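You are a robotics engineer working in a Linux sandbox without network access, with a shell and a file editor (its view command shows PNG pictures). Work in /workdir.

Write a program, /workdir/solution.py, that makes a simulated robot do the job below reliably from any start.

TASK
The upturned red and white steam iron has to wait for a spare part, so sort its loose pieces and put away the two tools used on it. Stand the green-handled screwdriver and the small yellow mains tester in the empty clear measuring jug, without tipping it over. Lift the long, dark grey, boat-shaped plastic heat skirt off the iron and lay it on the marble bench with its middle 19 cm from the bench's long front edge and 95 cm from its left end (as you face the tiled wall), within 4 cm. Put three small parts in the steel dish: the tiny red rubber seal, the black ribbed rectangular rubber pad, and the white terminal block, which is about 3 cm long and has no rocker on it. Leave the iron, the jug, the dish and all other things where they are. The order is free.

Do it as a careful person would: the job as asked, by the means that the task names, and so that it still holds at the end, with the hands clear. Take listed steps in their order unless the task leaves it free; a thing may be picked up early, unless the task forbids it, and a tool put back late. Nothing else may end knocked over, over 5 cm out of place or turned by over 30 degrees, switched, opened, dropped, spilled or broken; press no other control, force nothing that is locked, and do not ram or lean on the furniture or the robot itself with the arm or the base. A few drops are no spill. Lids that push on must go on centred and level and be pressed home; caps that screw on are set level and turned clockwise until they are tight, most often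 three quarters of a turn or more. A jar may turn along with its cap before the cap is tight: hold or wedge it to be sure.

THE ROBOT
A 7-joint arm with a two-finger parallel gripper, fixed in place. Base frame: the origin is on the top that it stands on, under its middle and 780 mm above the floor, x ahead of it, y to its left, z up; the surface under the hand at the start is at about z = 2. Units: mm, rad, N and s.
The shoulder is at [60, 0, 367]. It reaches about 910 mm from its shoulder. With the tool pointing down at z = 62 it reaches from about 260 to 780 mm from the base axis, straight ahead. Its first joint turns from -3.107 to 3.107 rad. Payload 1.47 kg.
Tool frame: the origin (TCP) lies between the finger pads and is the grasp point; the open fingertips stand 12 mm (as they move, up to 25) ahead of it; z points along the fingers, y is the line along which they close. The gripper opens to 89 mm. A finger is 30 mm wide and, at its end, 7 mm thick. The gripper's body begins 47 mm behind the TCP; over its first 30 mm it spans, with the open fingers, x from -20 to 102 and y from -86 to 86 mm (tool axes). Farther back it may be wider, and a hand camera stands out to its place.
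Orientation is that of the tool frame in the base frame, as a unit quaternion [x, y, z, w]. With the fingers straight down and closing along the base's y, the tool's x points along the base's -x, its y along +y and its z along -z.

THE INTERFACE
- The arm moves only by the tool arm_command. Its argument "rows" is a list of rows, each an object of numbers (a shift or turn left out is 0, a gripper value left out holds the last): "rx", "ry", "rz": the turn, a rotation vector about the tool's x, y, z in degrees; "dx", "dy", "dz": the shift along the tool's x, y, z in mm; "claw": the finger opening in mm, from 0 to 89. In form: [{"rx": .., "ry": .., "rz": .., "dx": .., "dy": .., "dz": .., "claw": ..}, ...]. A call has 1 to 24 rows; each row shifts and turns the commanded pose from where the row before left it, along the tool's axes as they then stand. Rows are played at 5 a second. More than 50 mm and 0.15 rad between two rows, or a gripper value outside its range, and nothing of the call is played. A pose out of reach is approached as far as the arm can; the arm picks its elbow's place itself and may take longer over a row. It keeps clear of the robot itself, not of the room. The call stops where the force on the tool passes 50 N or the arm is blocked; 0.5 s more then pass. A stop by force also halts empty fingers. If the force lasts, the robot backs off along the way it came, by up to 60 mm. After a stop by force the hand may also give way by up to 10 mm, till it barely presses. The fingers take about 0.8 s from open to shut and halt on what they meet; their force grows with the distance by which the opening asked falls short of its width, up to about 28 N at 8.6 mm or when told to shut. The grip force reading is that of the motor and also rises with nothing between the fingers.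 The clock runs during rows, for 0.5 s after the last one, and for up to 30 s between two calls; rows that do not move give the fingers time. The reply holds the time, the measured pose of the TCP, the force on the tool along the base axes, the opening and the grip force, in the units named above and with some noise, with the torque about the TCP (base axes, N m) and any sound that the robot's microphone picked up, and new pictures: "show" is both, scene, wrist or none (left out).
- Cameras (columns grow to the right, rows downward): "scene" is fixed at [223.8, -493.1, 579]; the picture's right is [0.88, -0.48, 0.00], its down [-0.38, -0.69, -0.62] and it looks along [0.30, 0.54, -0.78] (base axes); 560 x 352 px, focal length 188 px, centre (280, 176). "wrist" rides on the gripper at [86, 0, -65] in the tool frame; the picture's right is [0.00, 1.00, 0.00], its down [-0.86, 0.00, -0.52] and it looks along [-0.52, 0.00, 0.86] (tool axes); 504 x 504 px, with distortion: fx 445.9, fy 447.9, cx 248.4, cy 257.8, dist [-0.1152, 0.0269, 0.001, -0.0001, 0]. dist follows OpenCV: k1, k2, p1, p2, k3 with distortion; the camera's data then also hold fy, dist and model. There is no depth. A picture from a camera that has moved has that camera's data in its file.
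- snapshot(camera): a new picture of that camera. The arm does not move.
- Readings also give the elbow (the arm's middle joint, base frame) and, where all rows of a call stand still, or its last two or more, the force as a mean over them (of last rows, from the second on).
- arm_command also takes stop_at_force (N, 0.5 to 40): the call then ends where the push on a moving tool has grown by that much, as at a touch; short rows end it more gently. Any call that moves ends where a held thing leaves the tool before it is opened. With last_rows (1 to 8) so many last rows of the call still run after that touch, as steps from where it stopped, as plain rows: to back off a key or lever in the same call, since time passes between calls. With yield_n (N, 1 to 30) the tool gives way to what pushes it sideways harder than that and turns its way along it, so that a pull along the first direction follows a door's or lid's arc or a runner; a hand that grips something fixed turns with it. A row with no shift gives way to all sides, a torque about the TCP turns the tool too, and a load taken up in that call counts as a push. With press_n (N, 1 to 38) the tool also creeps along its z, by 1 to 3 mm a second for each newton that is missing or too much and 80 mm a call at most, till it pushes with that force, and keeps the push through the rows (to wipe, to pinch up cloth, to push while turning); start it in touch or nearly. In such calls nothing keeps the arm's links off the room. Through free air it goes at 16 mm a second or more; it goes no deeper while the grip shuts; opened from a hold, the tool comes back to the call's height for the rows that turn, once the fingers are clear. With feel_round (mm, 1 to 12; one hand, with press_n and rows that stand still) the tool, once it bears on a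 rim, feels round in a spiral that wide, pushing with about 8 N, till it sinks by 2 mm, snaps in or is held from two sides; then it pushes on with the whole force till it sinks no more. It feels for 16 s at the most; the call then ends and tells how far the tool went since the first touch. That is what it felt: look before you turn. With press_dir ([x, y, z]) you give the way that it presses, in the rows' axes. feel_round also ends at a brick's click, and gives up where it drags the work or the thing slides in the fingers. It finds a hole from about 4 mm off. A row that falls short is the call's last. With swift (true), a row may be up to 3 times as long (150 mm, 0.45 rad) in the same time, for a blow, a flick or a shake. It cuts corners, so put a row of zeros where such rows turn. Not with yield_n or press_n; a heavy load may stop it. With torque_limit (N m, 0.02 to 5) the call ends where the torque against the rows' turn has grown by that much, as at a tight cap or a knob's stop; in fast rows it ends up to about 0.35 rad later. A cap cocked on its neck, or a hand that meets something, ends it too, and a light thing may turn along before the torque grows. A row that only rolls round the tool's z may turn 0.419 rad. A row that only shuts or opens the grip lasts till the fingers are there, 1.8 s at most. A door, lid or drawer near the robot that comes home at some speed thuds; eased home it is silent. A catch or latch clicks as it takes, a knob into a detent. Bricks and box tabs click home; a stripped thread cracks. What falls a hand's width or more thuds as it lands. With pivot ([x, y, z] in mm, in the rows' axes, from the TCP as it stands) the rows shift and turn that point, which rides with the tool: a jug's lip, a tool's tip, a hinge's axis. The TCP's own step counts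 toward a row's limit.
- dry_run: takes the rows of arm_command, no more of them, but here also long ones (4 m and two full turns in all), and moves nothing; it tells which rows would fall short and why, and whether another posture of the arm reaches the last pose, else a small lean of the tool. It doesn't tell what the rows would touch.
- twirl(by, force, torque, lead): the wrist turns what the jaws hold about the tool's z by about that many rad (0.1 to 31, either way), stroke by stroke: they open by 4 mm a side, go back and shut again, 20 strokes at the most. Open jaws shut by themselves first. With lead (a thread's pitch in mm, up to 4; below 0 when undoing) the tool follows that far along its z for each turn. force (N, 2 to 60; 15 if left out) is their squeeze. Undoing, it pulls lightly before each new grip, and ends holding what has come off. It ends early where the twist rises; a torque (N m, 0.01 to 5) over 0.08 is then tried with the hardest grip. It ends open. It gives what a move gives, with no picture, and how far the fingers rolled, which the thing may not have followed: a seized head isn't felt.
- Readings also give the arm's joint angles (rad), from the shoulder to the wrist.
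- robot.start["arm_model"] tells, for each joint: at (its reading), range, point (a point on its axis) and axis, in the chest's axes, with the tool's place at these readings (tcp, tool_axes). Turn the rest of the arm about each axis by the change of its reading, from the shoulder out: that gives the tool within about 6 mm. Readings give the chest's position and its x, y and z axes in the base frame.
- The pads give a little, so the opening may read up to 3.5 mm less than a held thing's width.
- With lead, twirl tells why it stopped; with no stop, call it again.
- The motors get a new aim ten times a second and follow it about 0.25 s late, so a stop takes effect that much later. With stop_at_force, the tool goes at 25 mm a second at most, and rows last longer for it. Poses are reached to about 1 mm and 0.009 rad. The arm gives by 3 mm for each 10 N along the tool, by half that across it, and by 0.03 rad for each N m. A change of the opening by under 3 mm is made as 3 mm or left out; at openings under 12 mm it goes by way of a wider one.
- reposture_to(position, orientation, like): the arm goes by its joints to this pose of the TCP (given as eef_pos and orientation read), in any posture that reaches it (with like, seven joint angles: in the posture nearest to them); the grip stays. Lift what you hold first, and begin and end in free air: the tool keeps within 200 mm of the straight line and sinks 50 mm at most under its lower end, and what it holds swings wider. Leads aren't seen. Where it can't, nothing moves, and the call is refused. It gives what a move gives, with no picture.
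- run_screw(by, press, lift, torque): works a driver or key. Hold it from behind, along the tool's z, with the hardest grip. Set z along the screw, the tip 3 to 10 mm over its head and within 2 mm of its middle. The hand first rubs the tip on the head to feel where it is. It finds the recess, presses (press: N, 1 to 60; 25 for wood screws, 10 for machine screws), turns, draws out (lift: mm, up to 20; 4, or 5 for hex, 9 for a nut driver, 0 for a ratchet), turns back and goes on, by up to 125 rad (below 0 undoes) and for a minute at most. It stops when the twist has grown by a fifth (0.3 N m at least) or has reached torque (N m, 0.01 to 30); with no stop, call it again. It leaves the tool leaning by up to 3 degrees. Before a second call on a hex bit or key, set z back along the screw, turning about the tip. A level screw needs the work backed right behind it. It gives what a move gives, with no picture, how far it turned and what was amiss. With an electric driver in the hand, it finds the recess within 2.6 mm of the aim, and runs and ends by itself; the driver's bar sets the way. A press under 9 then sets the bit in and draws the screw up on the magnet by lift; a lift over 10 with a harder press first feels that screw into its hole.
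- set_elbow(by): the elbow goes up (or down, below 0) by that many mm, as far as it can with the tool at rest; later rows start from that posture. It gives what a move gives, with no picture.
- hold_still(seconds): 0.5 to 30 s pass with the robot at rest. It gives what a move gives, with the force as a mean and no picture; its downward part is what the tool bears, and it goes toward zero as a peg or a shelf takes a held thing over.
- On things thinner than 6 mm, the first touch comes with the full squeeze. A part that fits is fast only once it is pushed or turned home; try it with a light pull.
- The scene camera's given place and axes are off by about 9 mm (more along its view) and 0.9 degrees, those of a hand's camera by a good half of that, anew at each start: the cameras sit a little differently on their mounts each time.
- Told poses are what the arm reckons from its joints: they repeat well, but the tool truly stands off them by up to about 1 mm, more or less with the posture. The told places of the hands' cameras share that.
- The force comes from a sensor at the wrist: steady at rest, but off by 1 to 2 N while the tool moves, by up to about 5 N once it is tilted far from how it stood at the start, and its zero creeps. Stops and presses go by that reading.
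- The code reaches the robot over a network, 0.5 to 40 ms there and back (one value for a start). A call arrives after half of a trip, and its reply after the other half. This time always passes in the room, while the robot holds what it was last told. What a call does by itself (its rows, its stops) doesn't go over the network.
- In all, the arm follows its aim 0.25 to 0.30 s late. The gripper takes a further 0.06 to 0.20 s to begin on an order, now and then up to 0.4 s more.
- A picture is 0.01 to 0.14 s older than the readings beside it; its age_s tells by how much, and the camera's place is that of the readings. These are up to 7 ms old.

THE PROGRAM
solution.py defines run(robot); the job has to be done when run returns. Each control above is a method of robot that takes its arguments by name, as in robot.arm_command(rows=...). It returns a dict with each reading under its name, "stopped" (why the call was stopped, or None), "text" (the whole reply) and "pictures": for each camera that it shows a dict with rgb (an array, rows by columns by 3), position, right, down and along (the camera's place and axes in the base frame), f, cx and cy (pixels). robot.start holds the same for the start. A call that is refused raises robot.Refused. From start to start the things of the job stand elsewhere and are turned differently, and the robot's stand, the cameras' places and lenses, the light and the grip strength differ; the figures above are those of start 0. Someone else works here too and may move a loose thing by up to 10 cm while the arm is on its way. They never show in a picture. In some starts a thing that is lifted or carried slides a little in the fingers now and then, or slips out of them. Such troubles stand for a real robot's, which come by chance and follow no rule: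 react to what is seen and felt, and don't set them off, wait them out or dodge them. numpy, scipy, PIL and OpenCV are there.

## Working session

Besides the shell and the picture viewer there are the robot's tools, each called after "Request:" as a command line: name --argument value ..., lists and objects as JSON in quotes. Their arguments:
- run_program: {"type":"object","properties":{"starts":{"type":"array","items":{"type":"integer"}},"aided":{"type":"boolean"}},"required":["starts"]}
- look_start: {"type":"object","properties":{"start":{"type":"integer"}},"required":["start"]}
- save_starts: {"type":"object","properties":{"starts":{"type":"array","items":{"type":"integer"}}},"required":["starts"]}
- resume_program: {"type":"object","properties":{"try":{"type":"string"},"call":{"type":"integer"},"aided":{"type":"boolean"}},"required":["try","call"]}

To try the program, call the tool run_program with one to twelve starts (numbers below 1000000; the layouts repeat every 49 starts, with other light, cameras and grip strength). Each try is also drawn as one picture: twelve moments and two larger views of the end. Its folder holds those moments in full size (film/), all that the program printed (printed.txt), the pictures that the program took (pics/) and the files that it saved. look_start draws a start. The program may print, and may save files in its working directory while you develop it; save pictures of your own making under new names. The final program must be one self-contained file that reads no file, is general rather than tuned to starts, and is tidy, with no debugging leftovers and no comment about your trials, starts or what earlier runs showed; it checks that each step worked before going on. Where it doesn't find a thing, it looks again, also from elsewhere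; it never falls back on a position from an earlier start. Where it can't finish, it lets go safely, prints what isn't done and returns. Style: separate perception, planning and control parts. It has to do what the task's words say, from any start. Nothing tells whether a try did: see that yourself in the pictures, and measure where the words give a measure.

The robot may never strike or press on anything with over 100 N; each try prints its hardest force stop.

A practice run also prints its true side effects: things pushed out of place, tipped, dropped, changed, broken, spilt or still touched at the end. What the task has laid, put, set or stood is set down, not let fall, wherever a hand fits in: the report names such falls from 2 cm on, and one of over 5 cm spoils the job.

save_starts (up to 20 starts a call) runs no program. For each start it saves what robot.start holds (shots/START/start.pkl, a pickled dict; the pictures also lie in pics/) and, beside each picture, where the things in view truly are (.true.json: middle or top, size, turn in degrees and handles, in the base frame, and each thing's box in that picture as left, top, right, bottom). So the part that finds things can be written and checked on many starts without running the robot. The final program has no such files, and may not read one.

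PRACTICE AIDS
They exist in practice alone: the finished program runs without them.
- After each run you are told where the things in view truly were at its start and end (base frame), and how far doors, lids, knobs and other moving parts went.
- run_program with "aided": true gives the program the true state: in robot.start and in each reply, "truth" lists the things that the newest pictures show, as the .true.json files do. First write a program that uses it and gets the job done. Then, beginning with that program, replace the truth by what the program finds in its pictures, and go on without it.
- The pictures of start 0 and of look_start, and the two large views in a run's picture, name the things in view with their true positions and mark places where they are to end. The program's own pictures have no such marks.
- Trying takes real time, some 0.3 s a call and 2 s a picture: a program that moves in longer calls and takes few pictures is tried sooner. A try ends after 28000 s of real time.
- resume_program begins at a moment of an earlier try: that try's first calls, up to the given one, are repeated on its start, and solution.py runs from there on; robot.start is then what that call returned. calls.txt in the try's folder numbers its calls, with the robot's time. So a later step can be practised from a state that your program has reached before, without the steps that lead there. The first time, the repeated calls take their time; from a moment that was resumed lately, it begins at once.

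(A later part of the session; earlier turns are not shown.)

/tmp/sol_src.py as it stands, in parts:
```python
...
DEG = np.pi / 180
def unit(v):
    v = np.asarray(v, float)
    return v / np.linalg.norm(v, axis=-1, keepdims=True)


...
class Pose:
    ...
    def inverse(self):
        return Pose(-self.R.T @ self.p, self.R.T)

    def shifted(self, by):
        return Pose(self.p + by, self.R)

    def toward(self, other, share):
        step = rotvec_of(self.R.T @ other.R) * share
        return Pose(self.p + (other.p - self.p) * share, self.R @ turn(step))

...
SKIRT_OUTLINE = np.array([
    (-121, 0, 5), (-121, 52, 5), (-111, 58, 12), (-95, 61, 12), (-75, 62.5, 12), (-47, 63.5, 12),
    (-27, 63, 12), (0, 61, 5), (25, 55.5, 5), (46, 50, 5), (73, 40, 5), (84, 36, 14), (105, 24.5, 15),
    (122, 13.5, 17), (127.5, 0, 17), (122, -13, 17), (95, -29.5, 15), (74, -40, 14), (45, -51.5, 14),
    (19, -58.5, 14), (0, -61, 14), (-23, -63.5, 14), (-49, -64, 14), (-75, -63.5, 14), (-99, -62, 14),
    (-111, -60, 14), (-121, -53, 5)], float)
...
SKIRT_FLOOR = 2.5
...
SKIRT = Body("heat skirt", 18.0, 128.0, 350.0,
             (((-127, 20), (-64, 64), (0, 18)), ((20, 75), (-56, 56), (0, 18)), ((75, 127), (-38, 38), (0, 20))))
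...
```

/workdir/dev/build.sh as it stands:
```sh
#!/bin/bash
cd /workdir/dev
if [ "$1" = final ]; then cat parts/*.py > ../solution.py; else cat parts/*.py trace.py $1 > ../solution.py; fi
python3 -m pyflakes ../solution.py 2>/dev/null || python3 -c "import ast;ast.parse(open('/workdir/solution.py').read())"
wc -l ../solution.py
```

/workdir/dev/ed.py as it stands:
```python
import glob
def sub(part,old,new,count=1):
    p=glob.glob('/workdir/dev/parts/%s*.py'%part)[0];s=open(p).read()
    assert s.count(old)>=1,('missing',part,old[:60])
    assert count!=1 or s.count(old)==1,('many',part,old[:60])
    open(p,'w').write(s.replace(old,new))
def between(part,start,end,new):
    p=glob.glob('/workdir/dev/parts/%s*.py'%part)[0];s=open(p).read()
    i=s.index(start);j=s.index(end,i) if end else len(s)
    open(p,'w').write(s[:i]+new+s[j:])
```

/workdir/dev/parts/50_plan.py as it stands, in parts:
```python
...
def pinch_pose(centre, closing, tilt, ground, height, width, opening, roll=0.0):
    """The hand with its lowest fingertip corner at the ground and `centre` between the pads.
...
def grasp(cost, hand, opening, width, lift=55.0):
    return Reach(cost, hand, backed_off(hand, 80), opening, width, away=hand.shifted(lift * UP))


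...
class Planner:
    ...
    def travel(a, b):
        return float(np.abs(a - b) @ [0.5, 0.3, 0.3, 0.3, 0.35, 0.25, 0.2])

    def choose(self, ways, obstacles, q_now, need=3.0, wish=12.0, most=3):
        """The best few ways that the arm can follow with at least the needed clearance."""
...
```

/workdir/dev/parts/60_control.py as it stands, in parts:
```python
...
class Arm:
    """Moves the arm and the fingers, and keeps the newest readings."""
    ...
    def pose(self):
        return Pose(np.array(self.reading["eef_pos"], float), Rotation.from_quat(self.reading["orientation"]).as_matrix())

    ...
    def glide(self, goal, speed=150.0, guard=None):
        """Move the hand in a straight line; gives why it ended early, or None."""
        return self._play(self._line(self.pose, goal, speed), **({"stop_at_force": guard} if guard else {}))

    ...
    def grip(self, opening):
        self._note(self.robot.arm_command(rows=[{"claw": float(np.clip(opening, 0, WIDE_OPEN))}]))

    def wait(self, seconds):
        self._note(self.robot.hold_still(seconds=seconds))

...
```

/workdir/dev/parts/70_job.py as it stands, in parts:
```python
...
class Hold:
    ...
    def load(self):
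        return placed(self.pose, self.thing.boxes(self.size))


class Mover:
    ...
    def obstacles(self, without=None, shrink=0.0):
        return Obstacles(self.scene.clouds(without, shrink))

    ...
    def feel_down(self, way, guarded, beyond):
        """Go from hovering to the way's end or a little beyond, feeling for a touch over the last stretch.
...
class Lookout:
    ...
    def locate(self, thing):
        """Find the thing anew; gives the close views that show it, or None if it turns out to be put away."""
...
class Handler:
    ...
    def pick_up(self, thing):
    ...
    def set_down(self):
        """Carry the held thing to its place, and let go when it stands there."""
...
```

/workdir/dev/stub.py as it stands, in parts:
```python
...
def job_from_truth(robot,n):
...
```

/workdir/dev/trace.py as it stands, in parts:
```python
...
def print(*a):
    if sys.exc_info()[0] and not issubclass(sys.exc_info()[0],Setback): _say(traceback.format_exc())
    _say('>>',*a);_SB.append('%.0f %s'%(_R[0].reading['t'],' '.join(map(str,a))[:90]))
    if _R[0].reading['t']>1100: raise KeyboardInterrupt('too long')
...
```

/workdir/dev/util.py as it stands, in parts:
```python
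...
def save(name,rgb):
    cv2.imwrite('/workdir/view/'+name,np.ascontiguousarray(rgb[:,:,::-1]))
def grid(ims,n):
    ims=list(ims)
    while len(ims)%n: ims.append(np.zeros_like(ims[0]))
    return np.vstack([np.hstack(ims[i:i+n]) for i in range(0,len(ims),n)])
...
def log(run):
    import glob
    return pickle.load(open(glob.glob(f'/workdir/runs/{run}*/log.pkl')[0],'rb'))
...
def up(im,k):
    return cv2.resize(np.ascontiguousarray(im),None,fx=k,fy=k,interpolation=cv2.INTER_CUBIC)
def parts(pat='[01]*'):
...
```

View /workdir/runs/024_start157/film.png

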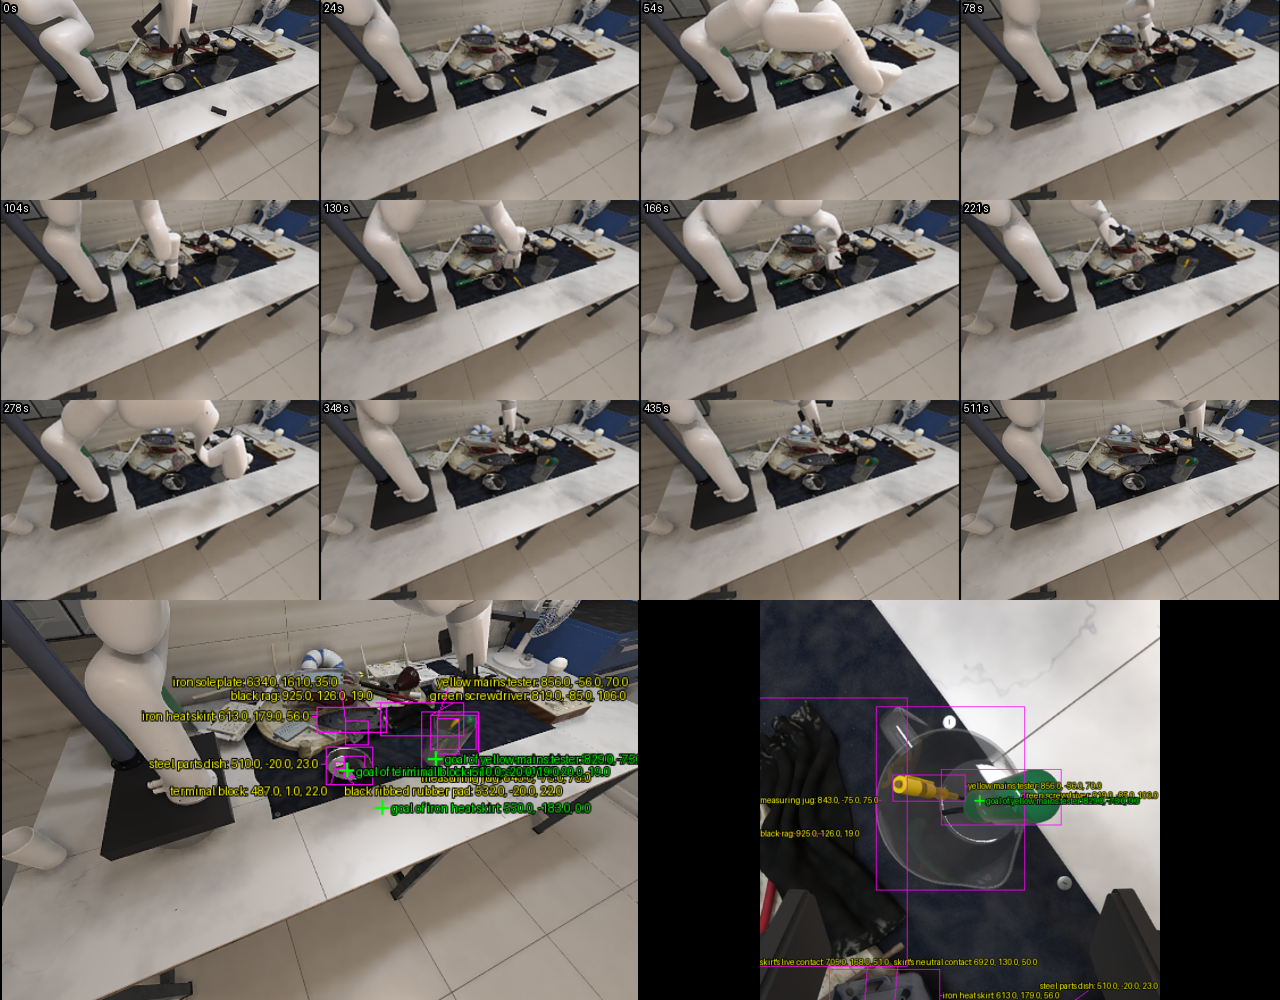

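```bash
cd /workdir/dev; cat parts/35_scene.py; grep -n "def skirt\|def find_skirt\|def fit_skirt\|^def " parts/30_things.py parts/10_camera.py parts/20_bench.py | cut -c1-150
```

```text
# ======================================================================================
# Perception: the scene as a whole
# ======================================================================================

EDGES = {DISH: (DISH_EDGES, 0.45), JUG: (JUG_BODY_EDGES, 0.3), SKIRT: (SKIRT_EDGES, 0.38),
         PAD: (PAD_EDGES, 0.38), BLOCK: (BLOCK_EDGES, 0.4)}
# Places along a part that are in turn plain and marked, and how far the marks reach to each side.
MARKS = {PAD: (range(-32, 33, 8), 10), BLOCK: ((-10.5, -6, 0, 6, 10.5), 0.8)}
SKIRT_HEIGHTS = (150.0, 1.0, 120.0, 180.0, 80.0, 40.0)


def is_dark(view, points):
    shown = view.shows(points)
    return shown.any() and np.percentile(view.sample(view.light, points)[shown], 35) < 125


def colour_share(view, colour, points):
    """The share of the visible points that have the colour."""
    strength, levels = colour_strength(view, colour)
    shown = view.shows(points)
    return float(np.mean(view.sample(strength, points)[shown] > levels[0])) if shown.sum() > 3 else 0.0


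def shows_marks(view, part, pose):
    """Whether the top of a part at the pose is evenly of its colour, but for its darker grooves or screws."""
    places, half_width = MARKS[part]
    window = np.linspace(-0.35, 0.35, 11) * (places[1] - places[0])
    points = pose([[[(x + dx, y, part.size[2]) for y in np.linspace(-half_width, half_width, 9)] for dx in window]
                   for x in places])
    light = view.sample(view.light, points.reshape(-1, 3)).reshape(points.shape[:3]).mean(2)
    plain, marks = np.median(light[::2], 1), light[1::2].min(1)
    return bool(colour_share(view, part.colour, points[::2].reshape(-1, 3)) > 0.9 and plain.min() > 0.55 * plain.max()
                and (marks < 0.92 * np.minimum(plain[1:], plain[:-1])).all())


def patch_middle(view, colour, space):
    """The middle of all pixels of the colour within the outline that the points cast, or None."""
    strength, levels = colour_strength(view, colour)
    inside = view.covered_by([view.project(space)]) & view.clear
    rows, cols = np.nonzero(ndimage.binary_opening((strength > levels[0]) & inside))
    return (cols.mean(), rows.mean()) if len(rows) > 80 else None


class Scene:
    """Where the things of the job were last seen, and how to find them in new views."""

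    def __init__(self):
        self.bench = None
        self.places = {}        # sightings from close up
        self.leads = {}         # rough sightings from wide views, likeliest first
        self.lost_at = {}
        self.misses = []        # (thing, place) where the fingers got no hold of it
        self.stowed = {}        # sightings in the dish or the jug, as from its middle
        self.iron = np.empty((0, 3))
        self.bumps = []         # where the hand met something unforeseen on its way
        self.snags = []         # where the fingertips did, on their way down

    def note(self, thing, sighting):
        self.places[thing] = sighting
        for record in (self.leads, self.lost_at, self.stowed):
            record.pop(thing, None)
        if thing is SKIRT and sighting.pose.p[2] > 100 and not len(self.iron):
            self.iron = sighting.pose(box_points([box((-140, 135), (-75, 75), (30 - sighting.pose.p[2], -9))], 14))

    def stow(self, thing, sighting):
        self.lose(thing, sighting.pose(thing.middle))
        self.stowed[thing] = replace(sighting, pose=sighting.pose.shifted(-self.places[vessel_for(thing)].pose.p))

    def lose(self, thing, near):
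        self.places.pop(thing, None)
        self.lost_at[thing] = near

    def _is_doubtful(self, thing, sighting):
        return sum(other is thing and flat_distance(place, sighting.pose.p) < 6 for other, place in self.misses) >= 3

    def best_guesses(self):
        return {**{thing: leads[0] for thing, leads in self.leads.items() if leads}, **self.places}

    def _distance_to(self, thing, point):
        guess = self.best_guesses().get(thing)
        return flat_distance(guess.pose.p, point) if guess else np.inf

    # ---- rough leads from wide views

    def gather_leads(self, thing, views):
        if isinstance(thing, Body):
            chart = Chart(self.bench.edge, (-150, 0), (1000, WORK_DEPTH), 3.0)
            self.leads[thing] = [Sighting(pose, 1 - score) for score, pose in self._search(thing, views, chart)[:3]
                                 if score > EDGES[thing][1]]
            return
        found = [s for view in views for s in self._silhouettes(thing, view)]

        def support(sighting):
            centre = sighting.pose(thing.middle)
            agreeing = sum(1.2 - s.misfit for s in found if flat_distance(s.pose(thing.middle), centre) < 25)
            return agreeing / np.sqrt(1 + sum(view.shows(centre) for view in views))

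        self.leads[thing] = sorted(best_per_place(found, 25), key=support, reverse=True)[:3]
        if thing is PAD and not found:      # against the dark mat it casts no silhouette
            hits = PAD_EDGES.search(views, Chart(self.bench.edge, (-150, -20), (1000, 620), 1.6), MAT_TOP / 2)
            self.leads[PAD] = [Sighting(pose, 1 - score) for score, pose in hits if score > 0.33]

    def _silhouettes(self, thing, view, size=None):
        found = sight_tools(view, thing, MAT_TOP / 2) if thing in TOOLS else sight_parts(view, thing, MAT_TOP / 2, size)
        out = []
        for sighting in found:
            centre = sighting.pose(thing.middle)
            if thing in TOOLS or self._lies_free(view, thing, centre):
                eye, rise = view.pose.p, self.bench.ground(centre) - MAT_TOP / 2
                out.append(replace(sighting, pose=sighting.pose.shifted((eye - centre) * rise / (eye - centre)[2])))
        return out

    def _lies_free(self, view, part, centre):
        """Whether a small thing seen there is on the mat or the marble, and not on something else."""
        if any(self._distance_to(vessel, centre) < 0.75 * vessel.radius for vessel in (DISH, JUG)):
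            return False
        around = ring(0.6 * part.size[0] + 7, 0, 3) + at_height(centre, MAT_TOP)
        return self.bench.on_marble(centre) or view.sample(mat_coloured(view), around).mean() > 0.4

    def _search(self, thing, views, chart):
        outline, least = EDGES[thing]
        found = []
        for z in SKIRT_HEIGHTS if thing is SKIRT else (MAT_TOP,):
            for score, pose in outline.search(views, chart, z, most=4):
                if thing is JUG and self._distance_to(DISH, pose.p) < 110:
                    continue
                if thing is not SKIRT or any(is_dark(view, pose(ring(40, 3))) for view in views):
                    found.append((score, pose))
            if any(score > 1.25 * least for score, _ in found):
                break
        return sorted(found, key=lambda hit: -hit[0])

    # ---- exact places from close views

    def sight(self, thing, views, near):
        """The thing as close views taken round the point `near` show it, or None."""
        if isinstance(thing, Body):
            return self._sight_body(thing, views, near)
        found = [s for view in views for s in self._silhouettes(thing, view) if s.misfit < 0.8]
        if thing in MARKS and not found:
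            found = [replace(s, pose=Pose(at_height(s.pose.p, self.bench.ground(s.pose.p)), s.pose.R))
                     for s in self._by_marks(thing, views, Chart.around(near, 150, thing.size[1] / 25), MAT_TOP / 2)
                     if self._lies_free(views[0], thing, s.pose.p)]
        return min((s for s in found if not self._is_doubtful(thing, s)), key=lambda s: s.misfit, default=None)

    def _sight_body(self, body, views, near):
        outline, least = EDGES[body]
        hits = self._search(body, views, Chart.around(near, 150 + outline.radius, 2.5))
        score, pose = max((outline.refine(pose, views, "xyzabc" if body is SKIRT else "xy") for _, pose in hits[:2]),
                          key=lambda hit: hit[0], default=(0, None))
        if score < least:
            return None
        if body is JUG:
            pose = max((upright(pose.p, a * DEG) for a in range(0, 360, 6)), key=lambda p: JUG_EDGES.score(p, views))
            pose = JUG_EDGES.refine(pose, views, "xyc")[1]
        return Sighting(pose, 1 - score)

    @staticmethod
    def _by_marks(part, views, chart, ground):
        """Sightings of the pad or the block by its edges and marks, for where its colour does not stand out."""
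        outline, least = EDGES[part]
        hits = [outline.refine(pose, views, "xyc") for _, pose in outline.search(views, chart, ground)]
        return [Sighting(pose, 1 - score, part.size) for score, pose in hits
                if score > least and any(shows_marks(view, part, pose) for view in views)]

    def follow_up(self, thing, view):
        """The thing as a view from the hovering hand shows it, if it is still about where it was."""
        old = self.places[thing]
        centre = old.pose(thing.middle)
        if not isinstance(thing, Body):
            for sighting in self._silhouettes(thing, view, old.size):
                if flat_distance(sighting.pose(thing.middle), centre) < 14:
                    return sighting
        if thing in EDGES:
            outline, least = (JUG_EDGES, EDGES[JUG][1]) if thing is JUG else EDGES[thing]
            score, pose = outline.refine(old.pose, [view], "xy" if thing in (DISH, JUG) else "xyc", need=0.25)
            least *= 1.0 if thing in PARTS else 0.7
            if score > least and flat_distance(pose.p, old.pose.p) < 10:
                return replace(old, pose=pose)
        if isinstance(thing, Body) or thing is PAD:
            return None
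        top = (np.linspace(0.1, 0.9, 20)[:, None] * [thing.coloured, 0, 0] if thing in TOOLS
               else ring(0.3 * old.size[1], old.size[2], 2))
        return old if colour_share(view, thing.colour, old.pose(top)) > 0.8 else None

    def shows_well(self, thing, view):
        return view.shows(self.places[thing].pose(EDGES[thing][0].points)).mean() > 0.45

    # ---- checks of the result

    def part_in_dish(self, part, view):
        """Whether the view shows the part in the dish; notes how it lies there."""
        dish = self.places[DISH].pose.p
        floor = dish + DISH_FLOOR_HEIGHT * UP

        def inside(sightings):
            return [s for s in sightings if flat_distance(s.pose.p, dish) < DISH_RIM - 0.4 * part.size[1]]

        sure = 0.5 if part is BLOCK else 0.9     # the bright floor has patches of the block's colour
        found = inside(s for z in (0, 12) for s in sight_parts(view, part, floor[2] + z) if s.misfit < sure)
        if part in MARKS and not found:
            found = inside(self._by_marks(part, [view], Chart.around(floor, DISH_RIM + 10, 0.8), floor[2]))
        last = self.stowed.get(part)
        last = replace(last, pose=last.pose.shifted(dish)) if last else self.places.get(part)
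        if last and inside([last]) and not part.round and not found:
            score, pose = Outline([rectangle(*last.size)], spacing=2.0).refine(last.pose, [view], "xyc")
            found = [replace(last, pose=pose)] * (score > 0.55)
        if found:
            self.stow(part, min(found, key=lambda s: s.misfit))
        return bool(found)

    def tool_in_jug(self, tool, views):
        """Whether two views show the tool standing in the jug, tip down; notes how it stands."""
        jug = self.places[JUG].pose.p
        space = jug + np.vstack([ring(JUG_FLOOR, 0), ring(JUG_RIM, JUG_HEIGHT), ring(0.5 * tool.length, tool.length)])
        pixels = [patch_middle(view, tool.colour, space) for view in views]
        if len(views) < 2 or any(pixel is None for pixel in pixels):
            return False
        handle, miss = meeting_point([v.pose.p for v in views], [v.rays([p])[0] for v, p in zip(views, pixels)])
        from_tip = tool.length - 0.45 * tool.coloured
        cosine = min((handle[2] - jug[2]) / from_tip, 0.97)
        if miss > 15 or cosine < 0.5 or flat_distance(handle, jug) > JUG_RIM * max(1.0, from_tip / 130):
            return False
        up = cosine * UP + np.sqrt(1 - cosine ** 2) * unit(at_height(handle - jug, 0))
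        self.stow(tool, Sighting(Pose(handle + up * (tool.length - from_tip), np.roll(frame_from(-up, UP), 1, axis=1)), 1.0))
        return True

    def skirt_error(self):
        """How far the skirt's middle lies from the asked place on the bench."""
        middle = self.bench.corner.inverse()(self.places[SKIRT].pose.p)
        return float(np.linalg.norm(middle - (SKIRT_FROM_LEFT, SKIRT_FROM_FRONT, 0)))

    # ---- what the hand has to keep clear of

    def contents(self, vessel):
        """Points on the things that are known to be in the dish or the jug."""
        at = self.places[vessel].pose.p
        return np.vstack([np.empty((0, 3))] + [s.pose(box_points(thing.boxes(s.size), 5)) + at
                                               for thing, s in self.stowed.items() if vessel_for(thing) is vessel])

    def clouds(self, without=None, shrink=0.0):
        """Points on everything known but one thing; the clutter, whose shape is partly a guess, may be shrunk."""
        if self.bench is None:
            return [np.vstack([ring(radius, 220, 30) for radius in range(220, 1000, 30)])]
        guesses = self.best_guesses()
        shapes = {thing: dish_points(s.pose) if thing is DISH else jug_points(s.pose) if thing is JUG
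                  else s.pose(box_points(thing.boxes(s.size), 5)) for thing, s in guesses.items()}
        clutter = self.bench.clutter(shrink)
        for thing, points in shapes.items():
            if thing in (DISH, JUG):
                clutter = clutter[np.hypot(*(clutter - guesses[thing].pose.p).T[:2]) > thing.radius + 30]
            elif points[:, 2].max() < 60:
                apart = spatial.cKDTree(points[:, :2]).query(clutter[:, :2])[0]
                clutter = clutter[apart > (5 if thing in PARTS else 9)]
        others = [points for thing, points in shapes.items() if thing is not without]
        if JUG in self.places:
            jutting = self.contents(JUG)
            others.append(jutting[jutting[:, 2] > JUG_HEIGHT])
        return [clutter, self.bench.limits, self.iron] + others + ([] if shrink else self.bumps)


parts/30_things.py:13:def colour_strength(view, colour):
parts/30_things.py:27:def blobs(view, colour, least=10):
parts/30_things.py:44:def fit_silhouette(view, outline, corners, ground):
parts/30_things.py:70:def sight_by_silhouette(view, colour, shapes, ground):
parts/30_things.py:87:def best_per_place(sightings, apart):
parts/30_things.py:95:def sight_parts(view, part, ground, size=None):
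parts/30_things.py:106:def shaft_contrast(view, tool, pose):
parts/30_things.py:119:def sight_tools(view, tool, ground):
parts/30_things.py:134:def edge_field(light, blur):
parts/30_things.py:143:def doubled_normals(tangents):
parts/30_things.py:229:def arc(x, y, z, radius, first=0, last=360):
parts/30_things.py:233:def rectangle(length, width, z):
parts/10_camera.py:160:def read_at(image, pixels):
parts/10_camera.py:189:def meeting_point(eyes, rays):
parts/20_bench.py:5:def mat_coloured(view):
parts/20_bench.py:13:def marble_borders(view, beyond):
parts/20_bench.py:41:def longest_border(points, inward):
parts/20_bench.py:59:def find_front_edge(views):
parts/20_bench.py:78:def find_left_end(view, edge):
parts/20_bench.py:93:def find_mat_start(edge, bare, views):
```

```bash
cd /workdir/dev; python - <<'E'
from harness import *
S=parts('[0-7]*')
L=pickle.load(open('/workdir/runs/024_start157/log.pkl','rb'))
for i in (41,42,43,44): print(i,L['log'][i]['ctx'],L['log'][i]['q'].round(3).tolist())
E
cat > e10.py <<'E'

def run(robot):
    arm=Arm(robot);_R[0]=arm
    def where():
        r=robot.snapshot(camera='wrist');t={t['name']:t for t in r['truth']}.get('iron heat skirt')
        return t and (t['centre'],t['yaw'],t.get('tilt'))
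    builtins.print(arm.pose.p,arm.reading['grip_force'],arm.opening,where())
    a=arm.pose;b=Pose(np.array([635,131,172.]),a.R)
    for s in np.linspace(0,1,9)[1:]:
        st=arm.glide(a.toward(b,s),60.)
        builtins.print(st,arm.pose.p,arm.reading['force'],arm.reading['grip_force'],arm.opening,where())
E
./build.sh e10.py
```

```text
41 [('pick_up', 'heat skirt')] [0.597, 0.646, 0.026, 1.337, 0.003, 1.164, 1.086]
42 [('inspect', 'heat skirt')] [0.321, -0.031, -0.082, 2.485, -1.412, 0.253, 1.36]
43 [('inspect', 'heat skirt')] [0.271, 0.021, -0.115, 2.349, -0.576, 0.475, 1.602]
44 [('pick_up', 'heat skirt')] [0.339, 0.972, -0.005, 1.051, 0.051, 1.243, 0.628]
2258 ../solution.py
```

Request:
resume_program --try "024_start157" --call 215 --aided true

```text
start 157: the program ran to its end; ended at 340 s after 17 calls; force stops 0; side effects: iron skirt is still touched; picture: runs/025_start157/film.png
truly, at the start (base frame, mm): green screwdriver middle [393.0, 70.0, 17.0], turned 90.0 degrees; measuring jug middle [843.0, -75.0, 75.0], turned 0.0 degrees; yellow mains tester middle [675.0, -71.0, 9.0], turned 0.0 degrees; iron heat skirt middle [534.0, 332.0, 161.0], turned 147.0 degrees; bench front strip top [650.0, -243.0, 0.0], turned 0.0 degrees; red steam seal middle [660.0, 43.0, 6.0], turned -56.0 degrees; steel parts dish middle [510.0, -20.0, 23.0], turned 0.0 degrees; black ribbed rubber pad middle [659.0, -296.0, 6.0], turned 132.0 degrees; terminal block middle [703.0, 57.0, 8.0], turned 160.0 degrees
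truly, at the end (base frame, mm): green screwdriver middle [819.0, -85.0, 106.0], turned -12.0 degrees; measuring jug middle [843.0, -75.0, 75.0], turned 0.0 degrees; yellow mains tester middle [856.0, -56.0, 70.0], turned -60.0 degrees; iron heat skirt middle [591.0, 88.0, 142.0], turned 147.0 degrees; bench front strip top [650.0, -243.0, 0.0], turned 0.0 degrees; steel parts dish middle [510.0, -20.0, 23.0], turned 0.0 degrees; black ribbed rubber pad middle [532.0, -20.0, 22.0], turned 90.0 degrees; terminal block middle [487.0, 1.0, 22.0], turned -179.0 degrees; skirt's live contact middle [677.0, 57.0, 134.0], slid to -0.0 (shut 0.0, open 2.0); iron soleplate middle [635.0, 163.0, 35.0], turned -123.0 degrees; steel terminal screw middle [693.0, 217.0, 43.0], turned to 0.0 degrees (shut 0.0, open 1080.0); brass terminal screw middle [660.0, 239.0, 43.0], turned to 360.0 degrees (shut 0.0, open 1080.0); iron heel cover middle [543.0, 192.0, 34.0], turned -22.0 degrees; steam iron housing middle [566.0, 351.0, 87.0], turned 156.0 degrees; long red screwdriver middle [739.0, 233.0, 36.0], turned 3.0 degrees; braided iron cord middle [544.0, 347.0, 45.0]
truly, parts that move: large fibre router back antenna turns from 18 (shut) to 95 (open) degrees: 17.7 at the start, 17.7 to 17.7 on the way, 17.7 at the end; bit case lid turns from 0 (shut) to 165 (open) degrees: -0 at the start, -0 to -0 on the way, -0 at the end; pliers handle turns from 0 (shut) to 32 (open) degrees: 0 at the start, 0 to 0 on the way, 0 at the end; large fibre router front antenna turns from 4 (shut) to 95 (open) degrees: 4.4 at the start, 4.4 to 4.4 on the way, 4.4 at the end; skirt's live contact slides from 0 (shut) to 2 (open) mm: -0 at the start, -0 to -0 on the way, -0 at the end; housing's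 live stud slides from 0 (shut) to 2 (open) mm: -0 at the start, -0 to -0 on the way, -0 at the end; housing's neutral stud slides from 0 (shut) to 2 (open) mm: -0 at the start, -0 to -0 on the way, -0 at the end; skirt's neutral contact slides from 0 (shut) to 2 (open) mm: -0 at the start, -0 to -0 on the way, -0 at the end
[575.4 373.4 215.2] 26.4 4.5 ([531.0, 330.0, 199.0], 147.0, 0)
None [583.3 343.9 209. ] [-0.1, 0.2, -1.5] 26.1 4.5 ([539.0, 301.0, 193.0], 147.0, 0)
None [590.1 312.7 205.3] [0.1, 0.2, -1.5] 26.4 4.5 ([546.0, 270.0, 189.0], 147.0, 0)
None [598.2 281.6 198.7] [-0.3, -0.4, -0.7] 2.5 8.8 ([558.0, 251.0, 141.0], 148.0, 41)
None [605.2 253.1 194. ] [0.0, 0.1, -1.3] 26.6 4.9 ([561.0, 211.0, 164.0], 147.0, 9)
None [611.5 222.4 186.8] [0.0, 0.3, -1.4] 26.4 4.9 ([567.0, 180.0, 157.0], 147.0, 9)
None [621.1 191.2 183.1] [0.0, 0.1, -1.5] 25.6 4.9 ([577.0, 149.0, 153.0], 147.0, 9)
None [627.3 161.8 177.5] [-0.1, 0.3, -1.2] 26.5 4.9 ([583.0, 119.0, 147.0], 147.0, 9)
None [635.3 130.5 172.1] [0.2, 0.1, -1.5] 26.5 4.9 ([591.0, 88.0, 142.0], 147.0, 9)
```

```bash
cd /workdir/dev; rm -f ../view/*; python - <<'E'
from harness import *
L=pickle.load(open('/workdir/runs/024_start157/log.pkl','rb'))
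ims=[cv2.imdecode(L['log'][i]['pic']['rgb'],1) for i in (40,41,43)]
import glob
f=sorted(glob.glob('/workdir/runs/025_start157/pics/*wrist.png'))
ims.append(cv2.imread(f[-6])[:,:,::-1])
g=lambda a:(255*(a/255.)**0.6).astype(np.uint8)
save('a.png',grid([g(up(i,1.3)) for i in ims],2))
E
sed -n 128,248p parts/30_things.py
```

```text
# ======================================================================================
# Perception: things known by their edges
# ======================================================================================

def edge_field(light, blur):
    """Edge strength and direction as doubled-angle vectors, so that either polarity counts alike."""
    root = cv2.GaussianBlur(np.sqrt(light + 8), (0, 0), blur)
    gy, gx = np.gradient(root)
    usual = 1.6 * cv2.GaussianBlur(gx * gx + gy * gy, (0, 0), 3 * blur + 1) + (0.07 / blur) ** 2
    field_ = np.dstack([gx * gx - gy * gy, 2 * gx * gy]) / usual[..., None]
    return cv2.GaussianBlur(field_, (0, 0), 0.5 + 0.6 * blur)


def doubled_normals(tangents):
    x, y = np.moveaxis(unit(tangents[..., :2] + 1e-9), -1, 0)
    return np.stack([y * y - x * x, -2 * x * y], -1)


class Outline:
    """The edges of a thing in its own frame, as short pieces that are matched to the pictures' edges."""

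    def __init__(self, curves, yaws=(0,), spacing=5.0):
        points, tangents = [], []
        for curve in curves:
            run = np.r_[0, np.cumsum(np.linalg.norm(np.diff(curve, axis=0), axis=1))]
            marks = np.linspace(0, run[-1], max(3, int(run[-1] / spacing)) + 1)
            line = np.column_stack([np.interp(marks, run, column) for column in np.transpose(curve)])
            points.append((line[1:] + line[:-1]) / 2)
            tangents.append(unit(np.diff(line, axis=0)))
        self.points, self.tangents = np.vstack(points), np.vstack(tangents)
        self.yaws = np.array(yaws) * DEG
        self.radius = float(np.linalg.norm(self.points[:, :2], axis=1).max())

    def search(self, views, chart, ground, most=3):
        """The best few poses on the chart for the thing standing at the ground's height, with their scores."""
        half = int(self.radius / chart.step) + 2
        layers = [np.flatnonzero(np.round(self.points[:, 2] / 40) == level)
                  for level in np.unique(np.round(self.points[:, 2] / 40))]
        fields = [self._from_above(views, chart, ground + self.points[layer, 2].mean()) for layer in layers]
        best, best_yaw = np.full(chart.shape, -1.0), np.zeros(chart.shape)
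        for yaw in self.yaws:
            own = chart.frame.R.T @ turn(UP * yaw)
            cells = np.round((self.points @ own.T)[:, :2] / chart.step).astype(int) + half
            normals = doubled_normals(self.tangents @ own.T) / len(cells)
            score = 0
            for (layer, field_), axis in itertools.product(zip(layers, fields), (0, 1)):
                kernel = np.zeros((2 * half + 1,) * 2, np.float32)
                np.add.at(kernel, (cells[layer, 1], cells[layer, 0]), normals[layer, axis])
                score = score + cv2.filter2D(field_[axis], -1, kernel, borderType=cv2.BORDER_CONSTANT)
            best_yaw[score > best] = yaw
            best = np.maximum(best, score)
        rows, cols = np.nonzero(best == ndimage.maximum_filter(best, half // 2 + 1))
        peaks = sorted(zip(rows, cols), key=lambda cell: -best[cell])[:most]
        return [(float(best[cell]), upright(chart.ground[cell] + ground * UP, best_yaw[cell])) for cell in peaks]

    @staticmethod
    def _from_above(views, chart, z):
        total, count = np.zeros((2,) + chart.shape, np.float32), np.zeros(chart.shape, np.float32)
        for view in views:
            pixels = view.project(chart.at(z))
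            shown = ndimage.binary_erosion(view.contains(pixels), iterations=2, border_value=1)
            if shown.any():
                blur = 0.4 * chart.step / view.grain(chart.at(z)[shown].mean(0))
                above = read_at(cv2.GaussianBlur(view.light, (0, 0), blur), pixels)
                total += np.moveaxis(edge_field(above, 0.9), 2, 0) * shown
                count += shown
        return total / np.maximum(count, 1)

    def score(self, pose, views, blur=1.0, need=0.75):
        """The mean edge strength along the outline; what is out of view counts as none below the needed share."""
        points, ahead = pose(self.points), pose(self.points + self.tangents)
        total = shown = 0.0
        for view in views:
            if blur not in view.edge_fields:
                view.edge_fields[blur] = edge_field(view.light, blur)
            pixels = view.project(points)
            inside = view.contains(pixels)
            strength = (read_at(view.edge_fields[blur], pixels) * doubled_normals(view.project(ahead) - pixels)).sum(1)
            total, shown = total + strength[inside].sum(), shown + inside.sum()
        return float(total / max(shown, need * len(points)))

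    def refine(self, pose, views, free="xy", need=0.75):
        """The nearby pose that fits best, and its score. Free are shifts "xyz", tilts "ab" and the turn "c"."""
        steps = np.array([1.0, 1.0, 2.0] + [1.5 / self.radius] * 3) * [axis in free for axis in "xyzabc"]
        index = np.flatnonzero(steps)

        def moved(x):
            change = np.zeros(6)
            change[index] = x * steps[index]
            return Pose(pose.p + change[:3], turn(change[3:]) @ pose.R)

        x, scale = np.zeros(len(index)), np.mean([view.grain(pose.p) for view in views])
        for blur in (3.0, 1.0):
            simplex = x + np.vstack([np.zeros(len(x)), 1.2 * blur * scale * np.eye(len(x))])
            x = optimize.minimize(lambda x: -self.score(moved(x), views, blur, need), x, method="Nelder-Mead",
                                  options={"initial_simplex": simplex, "xatol": 0.15, "fatol": 2e-3}).x
        return self.score(moved(x), views, 1.0, need), moved(x)


def arc(x, y, z, radius, first=0, last=360):
    return np.array([radius * heading(a) + (x, y, z) for a in np.linspace(first, last, 48) * DEG])


def rectangle(length, width, z):
    return np.array([(a * length / 2, b * width / 2, z) for a, b in ((1, 1), (-1, 1), (-1, -1), (1, -1), (1, 1))])


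DISH_EDGES = Outline([arc(0, 0, DISH_HEIGHT, DISH_RIM), arc(0, 0, DISH_FLOOR_HEIGHT, DISH_FLOOR)])
JUG_BODY_EDGES = Outline([arc(0, 0, JUG_HEIGHT, JUG_RIM), arc(0, 0, 3, JUG_FLOOR)])
JUG_EDGES = Outline([arc(0, 0, JUG_HEIGHT, JUG_RIM, -135, 135), arc(0, 0, 3, JUG_FLOOR),
                     [JUG_RIM * heading(135 * DEG) + JUG_HEIGHT * UP, (-JUG_SPOUT + 3, 9, JUG_HEIGHT),
                      (-JUG_SPOUT, 0, JUG_HEIGHT), (-JUG_SPOUT + 3, -9, JUG_HEIGHT),
                      JUG_RIM * heading(-135 * DEG) + JUG_HEIGHT * UP]]
                    + [[(JUG_RIM + 2, y, 134), (JUG_HANDLE - 8, y, 132)] for y in (-10, 10)])
SKIRT_EDGES = Outline([np.vstack([SKIRT_OUTLINE, SKIRT_OUTLINE[:1]])] + [arc(*r) for r in SKIRT_RINGS], range(0, 360, 4))
PAD_EDGES = Outline([rectangle(*PAD.size)] + [[(x, -17, 11), (x, 17, 11)] for x in (-24, -8, 8, 24)], range(0, 180, 5), 2.5)
BLOCK_EDGES = Outline([rectangle(*BLOCK.size)] + [arc(x, 0, 11, 2.1) for x in (-6, 6)], range(0, 180, 8), 1.2)
```

View /workdir/view/a.png

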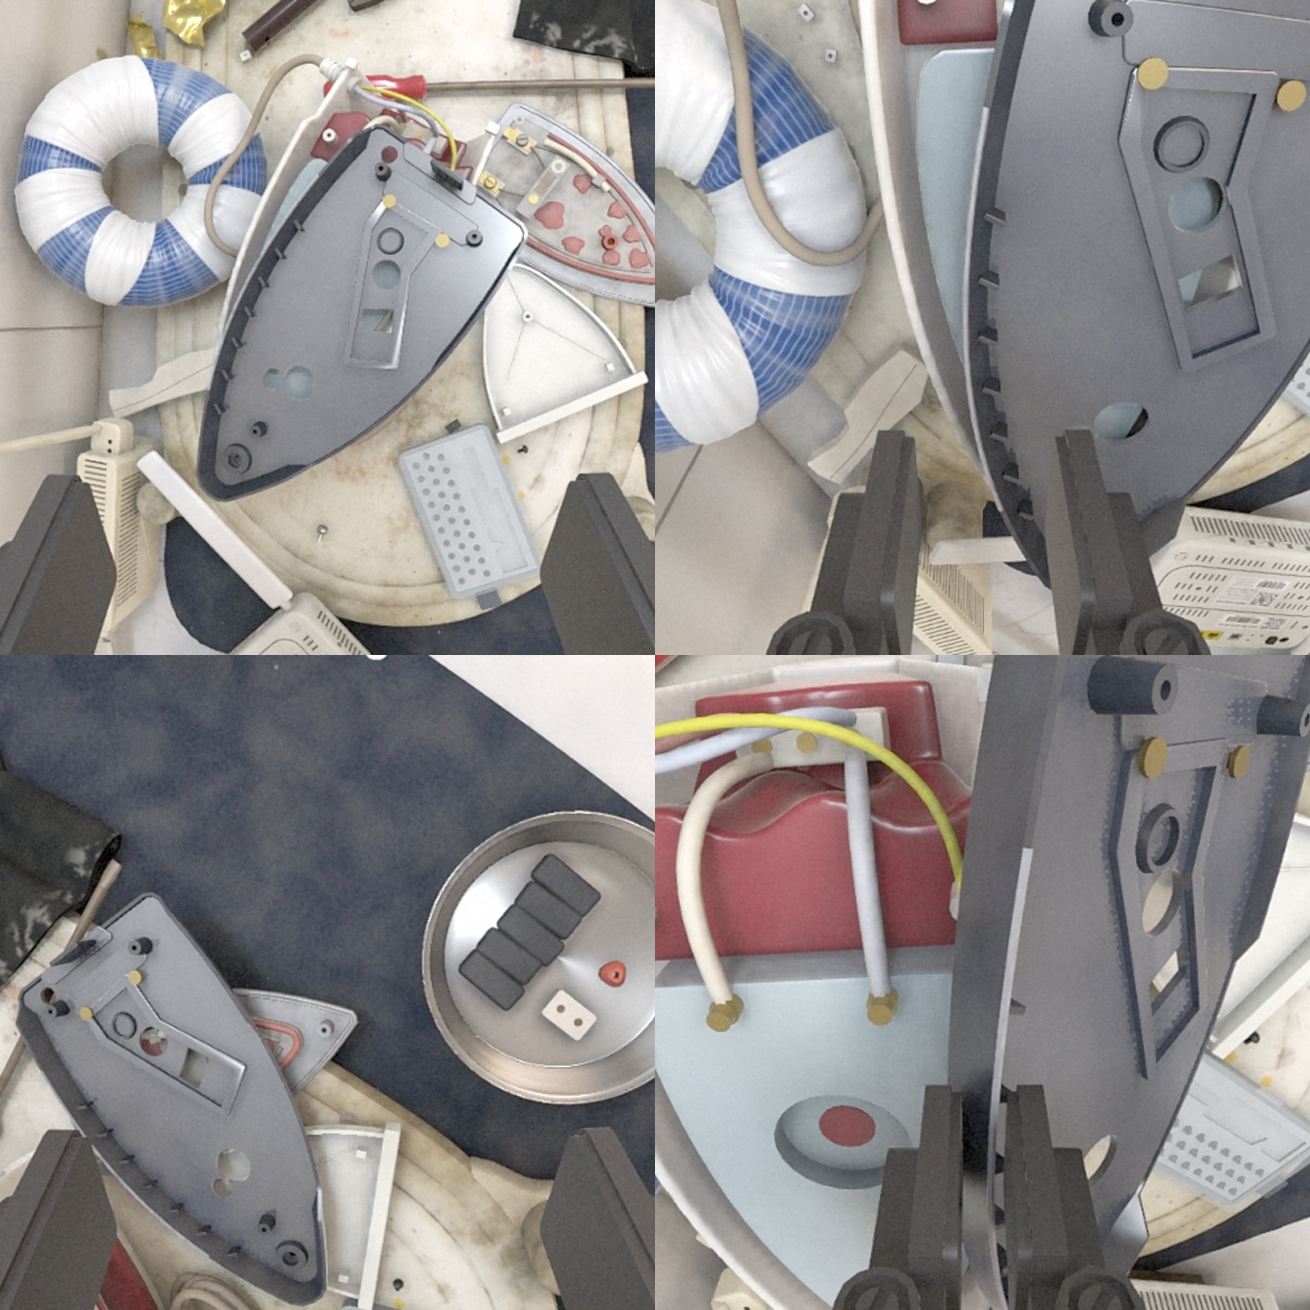

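```bash
cd /workdir/dev; python - <<'E'
from ed import *
between('50','def skirt_grasps(pose):','def snag_risk','''# Where the skirt's walls are tall enough to pinch: how little that is liked, which side, and how far along.
SKIRT_PINCHES = ((0, -1, -12.0), (0.6, -1, -33.0), (1.2, -1, 9.0), (2.5, -1, -56.0), (3.5, -1, 32.0),
                 (3, 1, -44.0), (4.5, 1, -66.0))


def skirt_grasps(pose):
    """Ways to pinch one of the skirt's side walls, best near the balance point."""
    out = []
    for (cost, side, x), flip, tilt, roll in itertools.product(
            SKIRT_PINCHES, (1, -1), (0, -8, 8, -20, 20, -32, 32), (0, -4, 4, -9, 9)):
        wall = SKIRT_OUTLINE[side * SKIRT_OUTLINE[:, 1] > 20][::side]
        before, here, after = np.interp([x - 12, x, x + 12], wall[:, 0], wall[:, 1])
        normal = unit([-(after - before) / 24, 1, 0])
        hand = pose * pinch_pose([x, here - 4.5 * side], flip * normal, tilt * DEG, SKIRT_FLOOR + 1.3, 10, 6, 28,
                                 roll * DEG)
        out.append(grasp(cost + abs(tilt) / 6 + abs(roll) / 3, hand, 28.0, 5.0, lift=40.0))
    return out


''')
E
cat > e11.py <<'E'

def run(robot):
    j,W=job_from_truth(robot,2);sc=j.scene;m=j.mover;arm=m.arm
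    def where():
        r=robot.snapshot(camera='wrist');t={t['name']:t for t in r['truth']}.get('iron heat skirt')
        return t and (t['centre'],t['yaw'],t.get('tilt'))
    j.lookout.locate(SKIRT);j.handler.pick_up(SKIRT);j.handler.set_down()
    for side,x,tilt,roll in ((1,-44,0,0),(1,-66,0,0),(-1,-56,0,0),(-1,32,0,0),(1,-44,20,0),(1,-44,-32,0),(-1,-12,32,0),(-1,-12,0,9),(-1,-12,0,-9),(1,-44,0,9),(1,-44,0,-9)):
        j.lookout.locate(SKIRT);pose=sc.places[SKIRT].pose;ways=[]
        for flip in (1,-1):
            wall = SKIRT_OUTLINE[side * SKIRT_OUTLINE[:, 1] > 20][::side]
            before, here, after = np.interp([x - 12, x, x + 12], wall[:, 0], wall[:, 1])
            normal = unit([-(after - before) / 24, 1, 0])
            ways.append(grasp(0,pose * pinch_pose([x, here - 4.5 * side], flip * normal, flip*tilt * DEG, SKIRT_FLOOR + 1.3, 10, 6, 28,flip*roll * DEG),28.,5.,60.))
        ch=m.planner.choose(ways,m.obstacles(SKIRT),arm.q,0)
        if not ch: builtins.print(side,x,tilt,roll,'no');continue
        way=m.travel(ch,m.obstacles());arm.grip(28)
        s=m.feel_down(way,48,0);arm.grip(0);w=arm.opening
        arm.glide(way.away,70);arm.glide(way.away.shifted([40,0,0]),200);arm.glide(way.away,200);arm.wait(1)
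        builtins.print(side,x,tilt,roll,'z',(pose.inverse().R@way.pose.R[:,2]).round(2),'short %.1f w %.1f %.1f'%(s,w,arm.opening),where())
        m.feel_down(replace(way,hover=way.away),45,0);arm.grip(28);arm.glide(way.hover)
E
./build.sh "stub.py e11.py"
```

```text
2307 ../solution.py
```

Request:
run_program --starts '[23]' --aided true

```text
start 23: the program ran to its end; ended at 375 s after 264 calls; force stops 0; side effects: none; picture: runs/026_start23/film.png
truly, at the start (base frame, mm): green screwdriver middle [393.0, 70.0, 17.0], turned 90.0 degrees; measuring jug middle [843.0, -75.0, 75.0], turned 0.0 degrees; yellow mains tester middle [675.0, -71.0, 9.0], turned 0.0 degrees; iron heat skirt middle [534.0, 332.0, 161.0], turned 147.0 degrees; bench front strip top [650.0, -243.0, 0.0], turned 0.0 degrees; red steam seal middle [717.0, 50.0, 6.0], turned 50.0 degrees; steel parts dish middle [510.0, -20.0, 23.0], turned 0.0 degrees; black ribbed rubber pad middle [820.0, -301.0, 6.0], turned 96.0 degrees; terminal block middle [625.0, 50.0, 8.0], turned 60.0 degrees
truly, at the end (base frame, mm): green screwdriver middle [393.0, 70.0, 17.0], turned 90.0 degrees; measuring jug middle [843.0, -75.0, 75.0], turned 0.0 degrees; yellow mains tester middle [675.0, -71.0, 9.0], turned 0.0 degrees; iron heat skirt middle [493.0, -220.0, 13.0], turned 168.0 degrees; steel parts dish middle [510.0, -20.0, 23.0], turned 0.0 degrees; black ribbed rubber pad middle [820.0, -301.0, 6.0], turned 96.0 degrees; skirt's neutral contact middle [576.0, -259.0, 5.0], slid to -0.0 (shut 0.0, open 2.0); skirt's live contact middle [585.0, -220.0, 5.0], slid to -0.0 (shut 0.0, open 2.0)
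truly, parts that move: bit case lid turns from 0 (shut) to 165 (open) degrees: -0 at the start, -0 to -0 on the way, -0 at the end; large fibre router back antenna turns from 18 (shut) to 95 (open) degrees: 17.7 at the start, 17.7 to 17.7 on the way, 17.7 at the end; round modem antenna turns from 85 (shut) to 95 (open) degrees: 85.1 at the start, 85.1 to 85.1 on the way, 85.1 at the end; skirt's neutral contact slides from 0 (shut) to 2 (open) mm: -0 at the start, -0 to -0 on the way, -0 at the end; skirt's live contact slides from 0 (shut) to 2 (open) mm: -0 at the start, -0 to -0 on the way, -0 at the end; brass terminal screw turns from 0 (shut) to 1080 (open) degrees: 360 at the start, 360 to 360 on the way, 360 at the end
1 -44 0 0 z [ 0.  0. -1.] short 7.7 w 7.9 7.9 ([487.0, -224.0, 41.0], -179.0, 13)
1 -66 0 0 z [ 0.  0. -1.] short 2.9 w 4.0 4.0 ([485.0, -220.0, 66.0], -179.0, 3)
-1 -56 0 0 z [-0. -0. -1.] short 0.3 w 4.0 4.0 ([483.0, -220.0, 70.0], -180.0, 3)
-1 32 0 0 z [ 0.  0. -1.] short 0.5 w 4.0 4.0 ([481.0, -218.0, 71.0], 180.0, 1)
1 -44 20 0 z [-0.34  0.   -0.94] short 0.9 w 3.2 0.0 ([493.0, -216.0, 13.0], 176.0, 0)
1 -44 -32 0 no
-1 -12 32 0 z [-0.53 -0.06 -0.85] short 0.3 w 3.6 3.6 ([492.0, -230.0, 70.0], 172.0, 3)
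-1 -12 0 9 z [ 0.02 -0.16 -0.99] short 0.2 w 4.9 4.3 ([491.0, -229.0, 63.0], 170.0, 10)
-1 -12 0 -9 z [-0.02  0.16 -0.99] short 0.5 w 4.3 4.3 ([489.0, -231.0, 73.0], 169.0, 0)
1 -44 0 9 z [-0.   -0.16 -0.99] short 0.5 w 3.6 3.6 ([491.0, -226.0, 57.0], 168.0, 14)
1 -44 0 -9 z [ 0.    0.16 -0.99] short 2.6 w 3.6 3.2 ([490.0, -226.0, 41.0], 168.0, 29)
```

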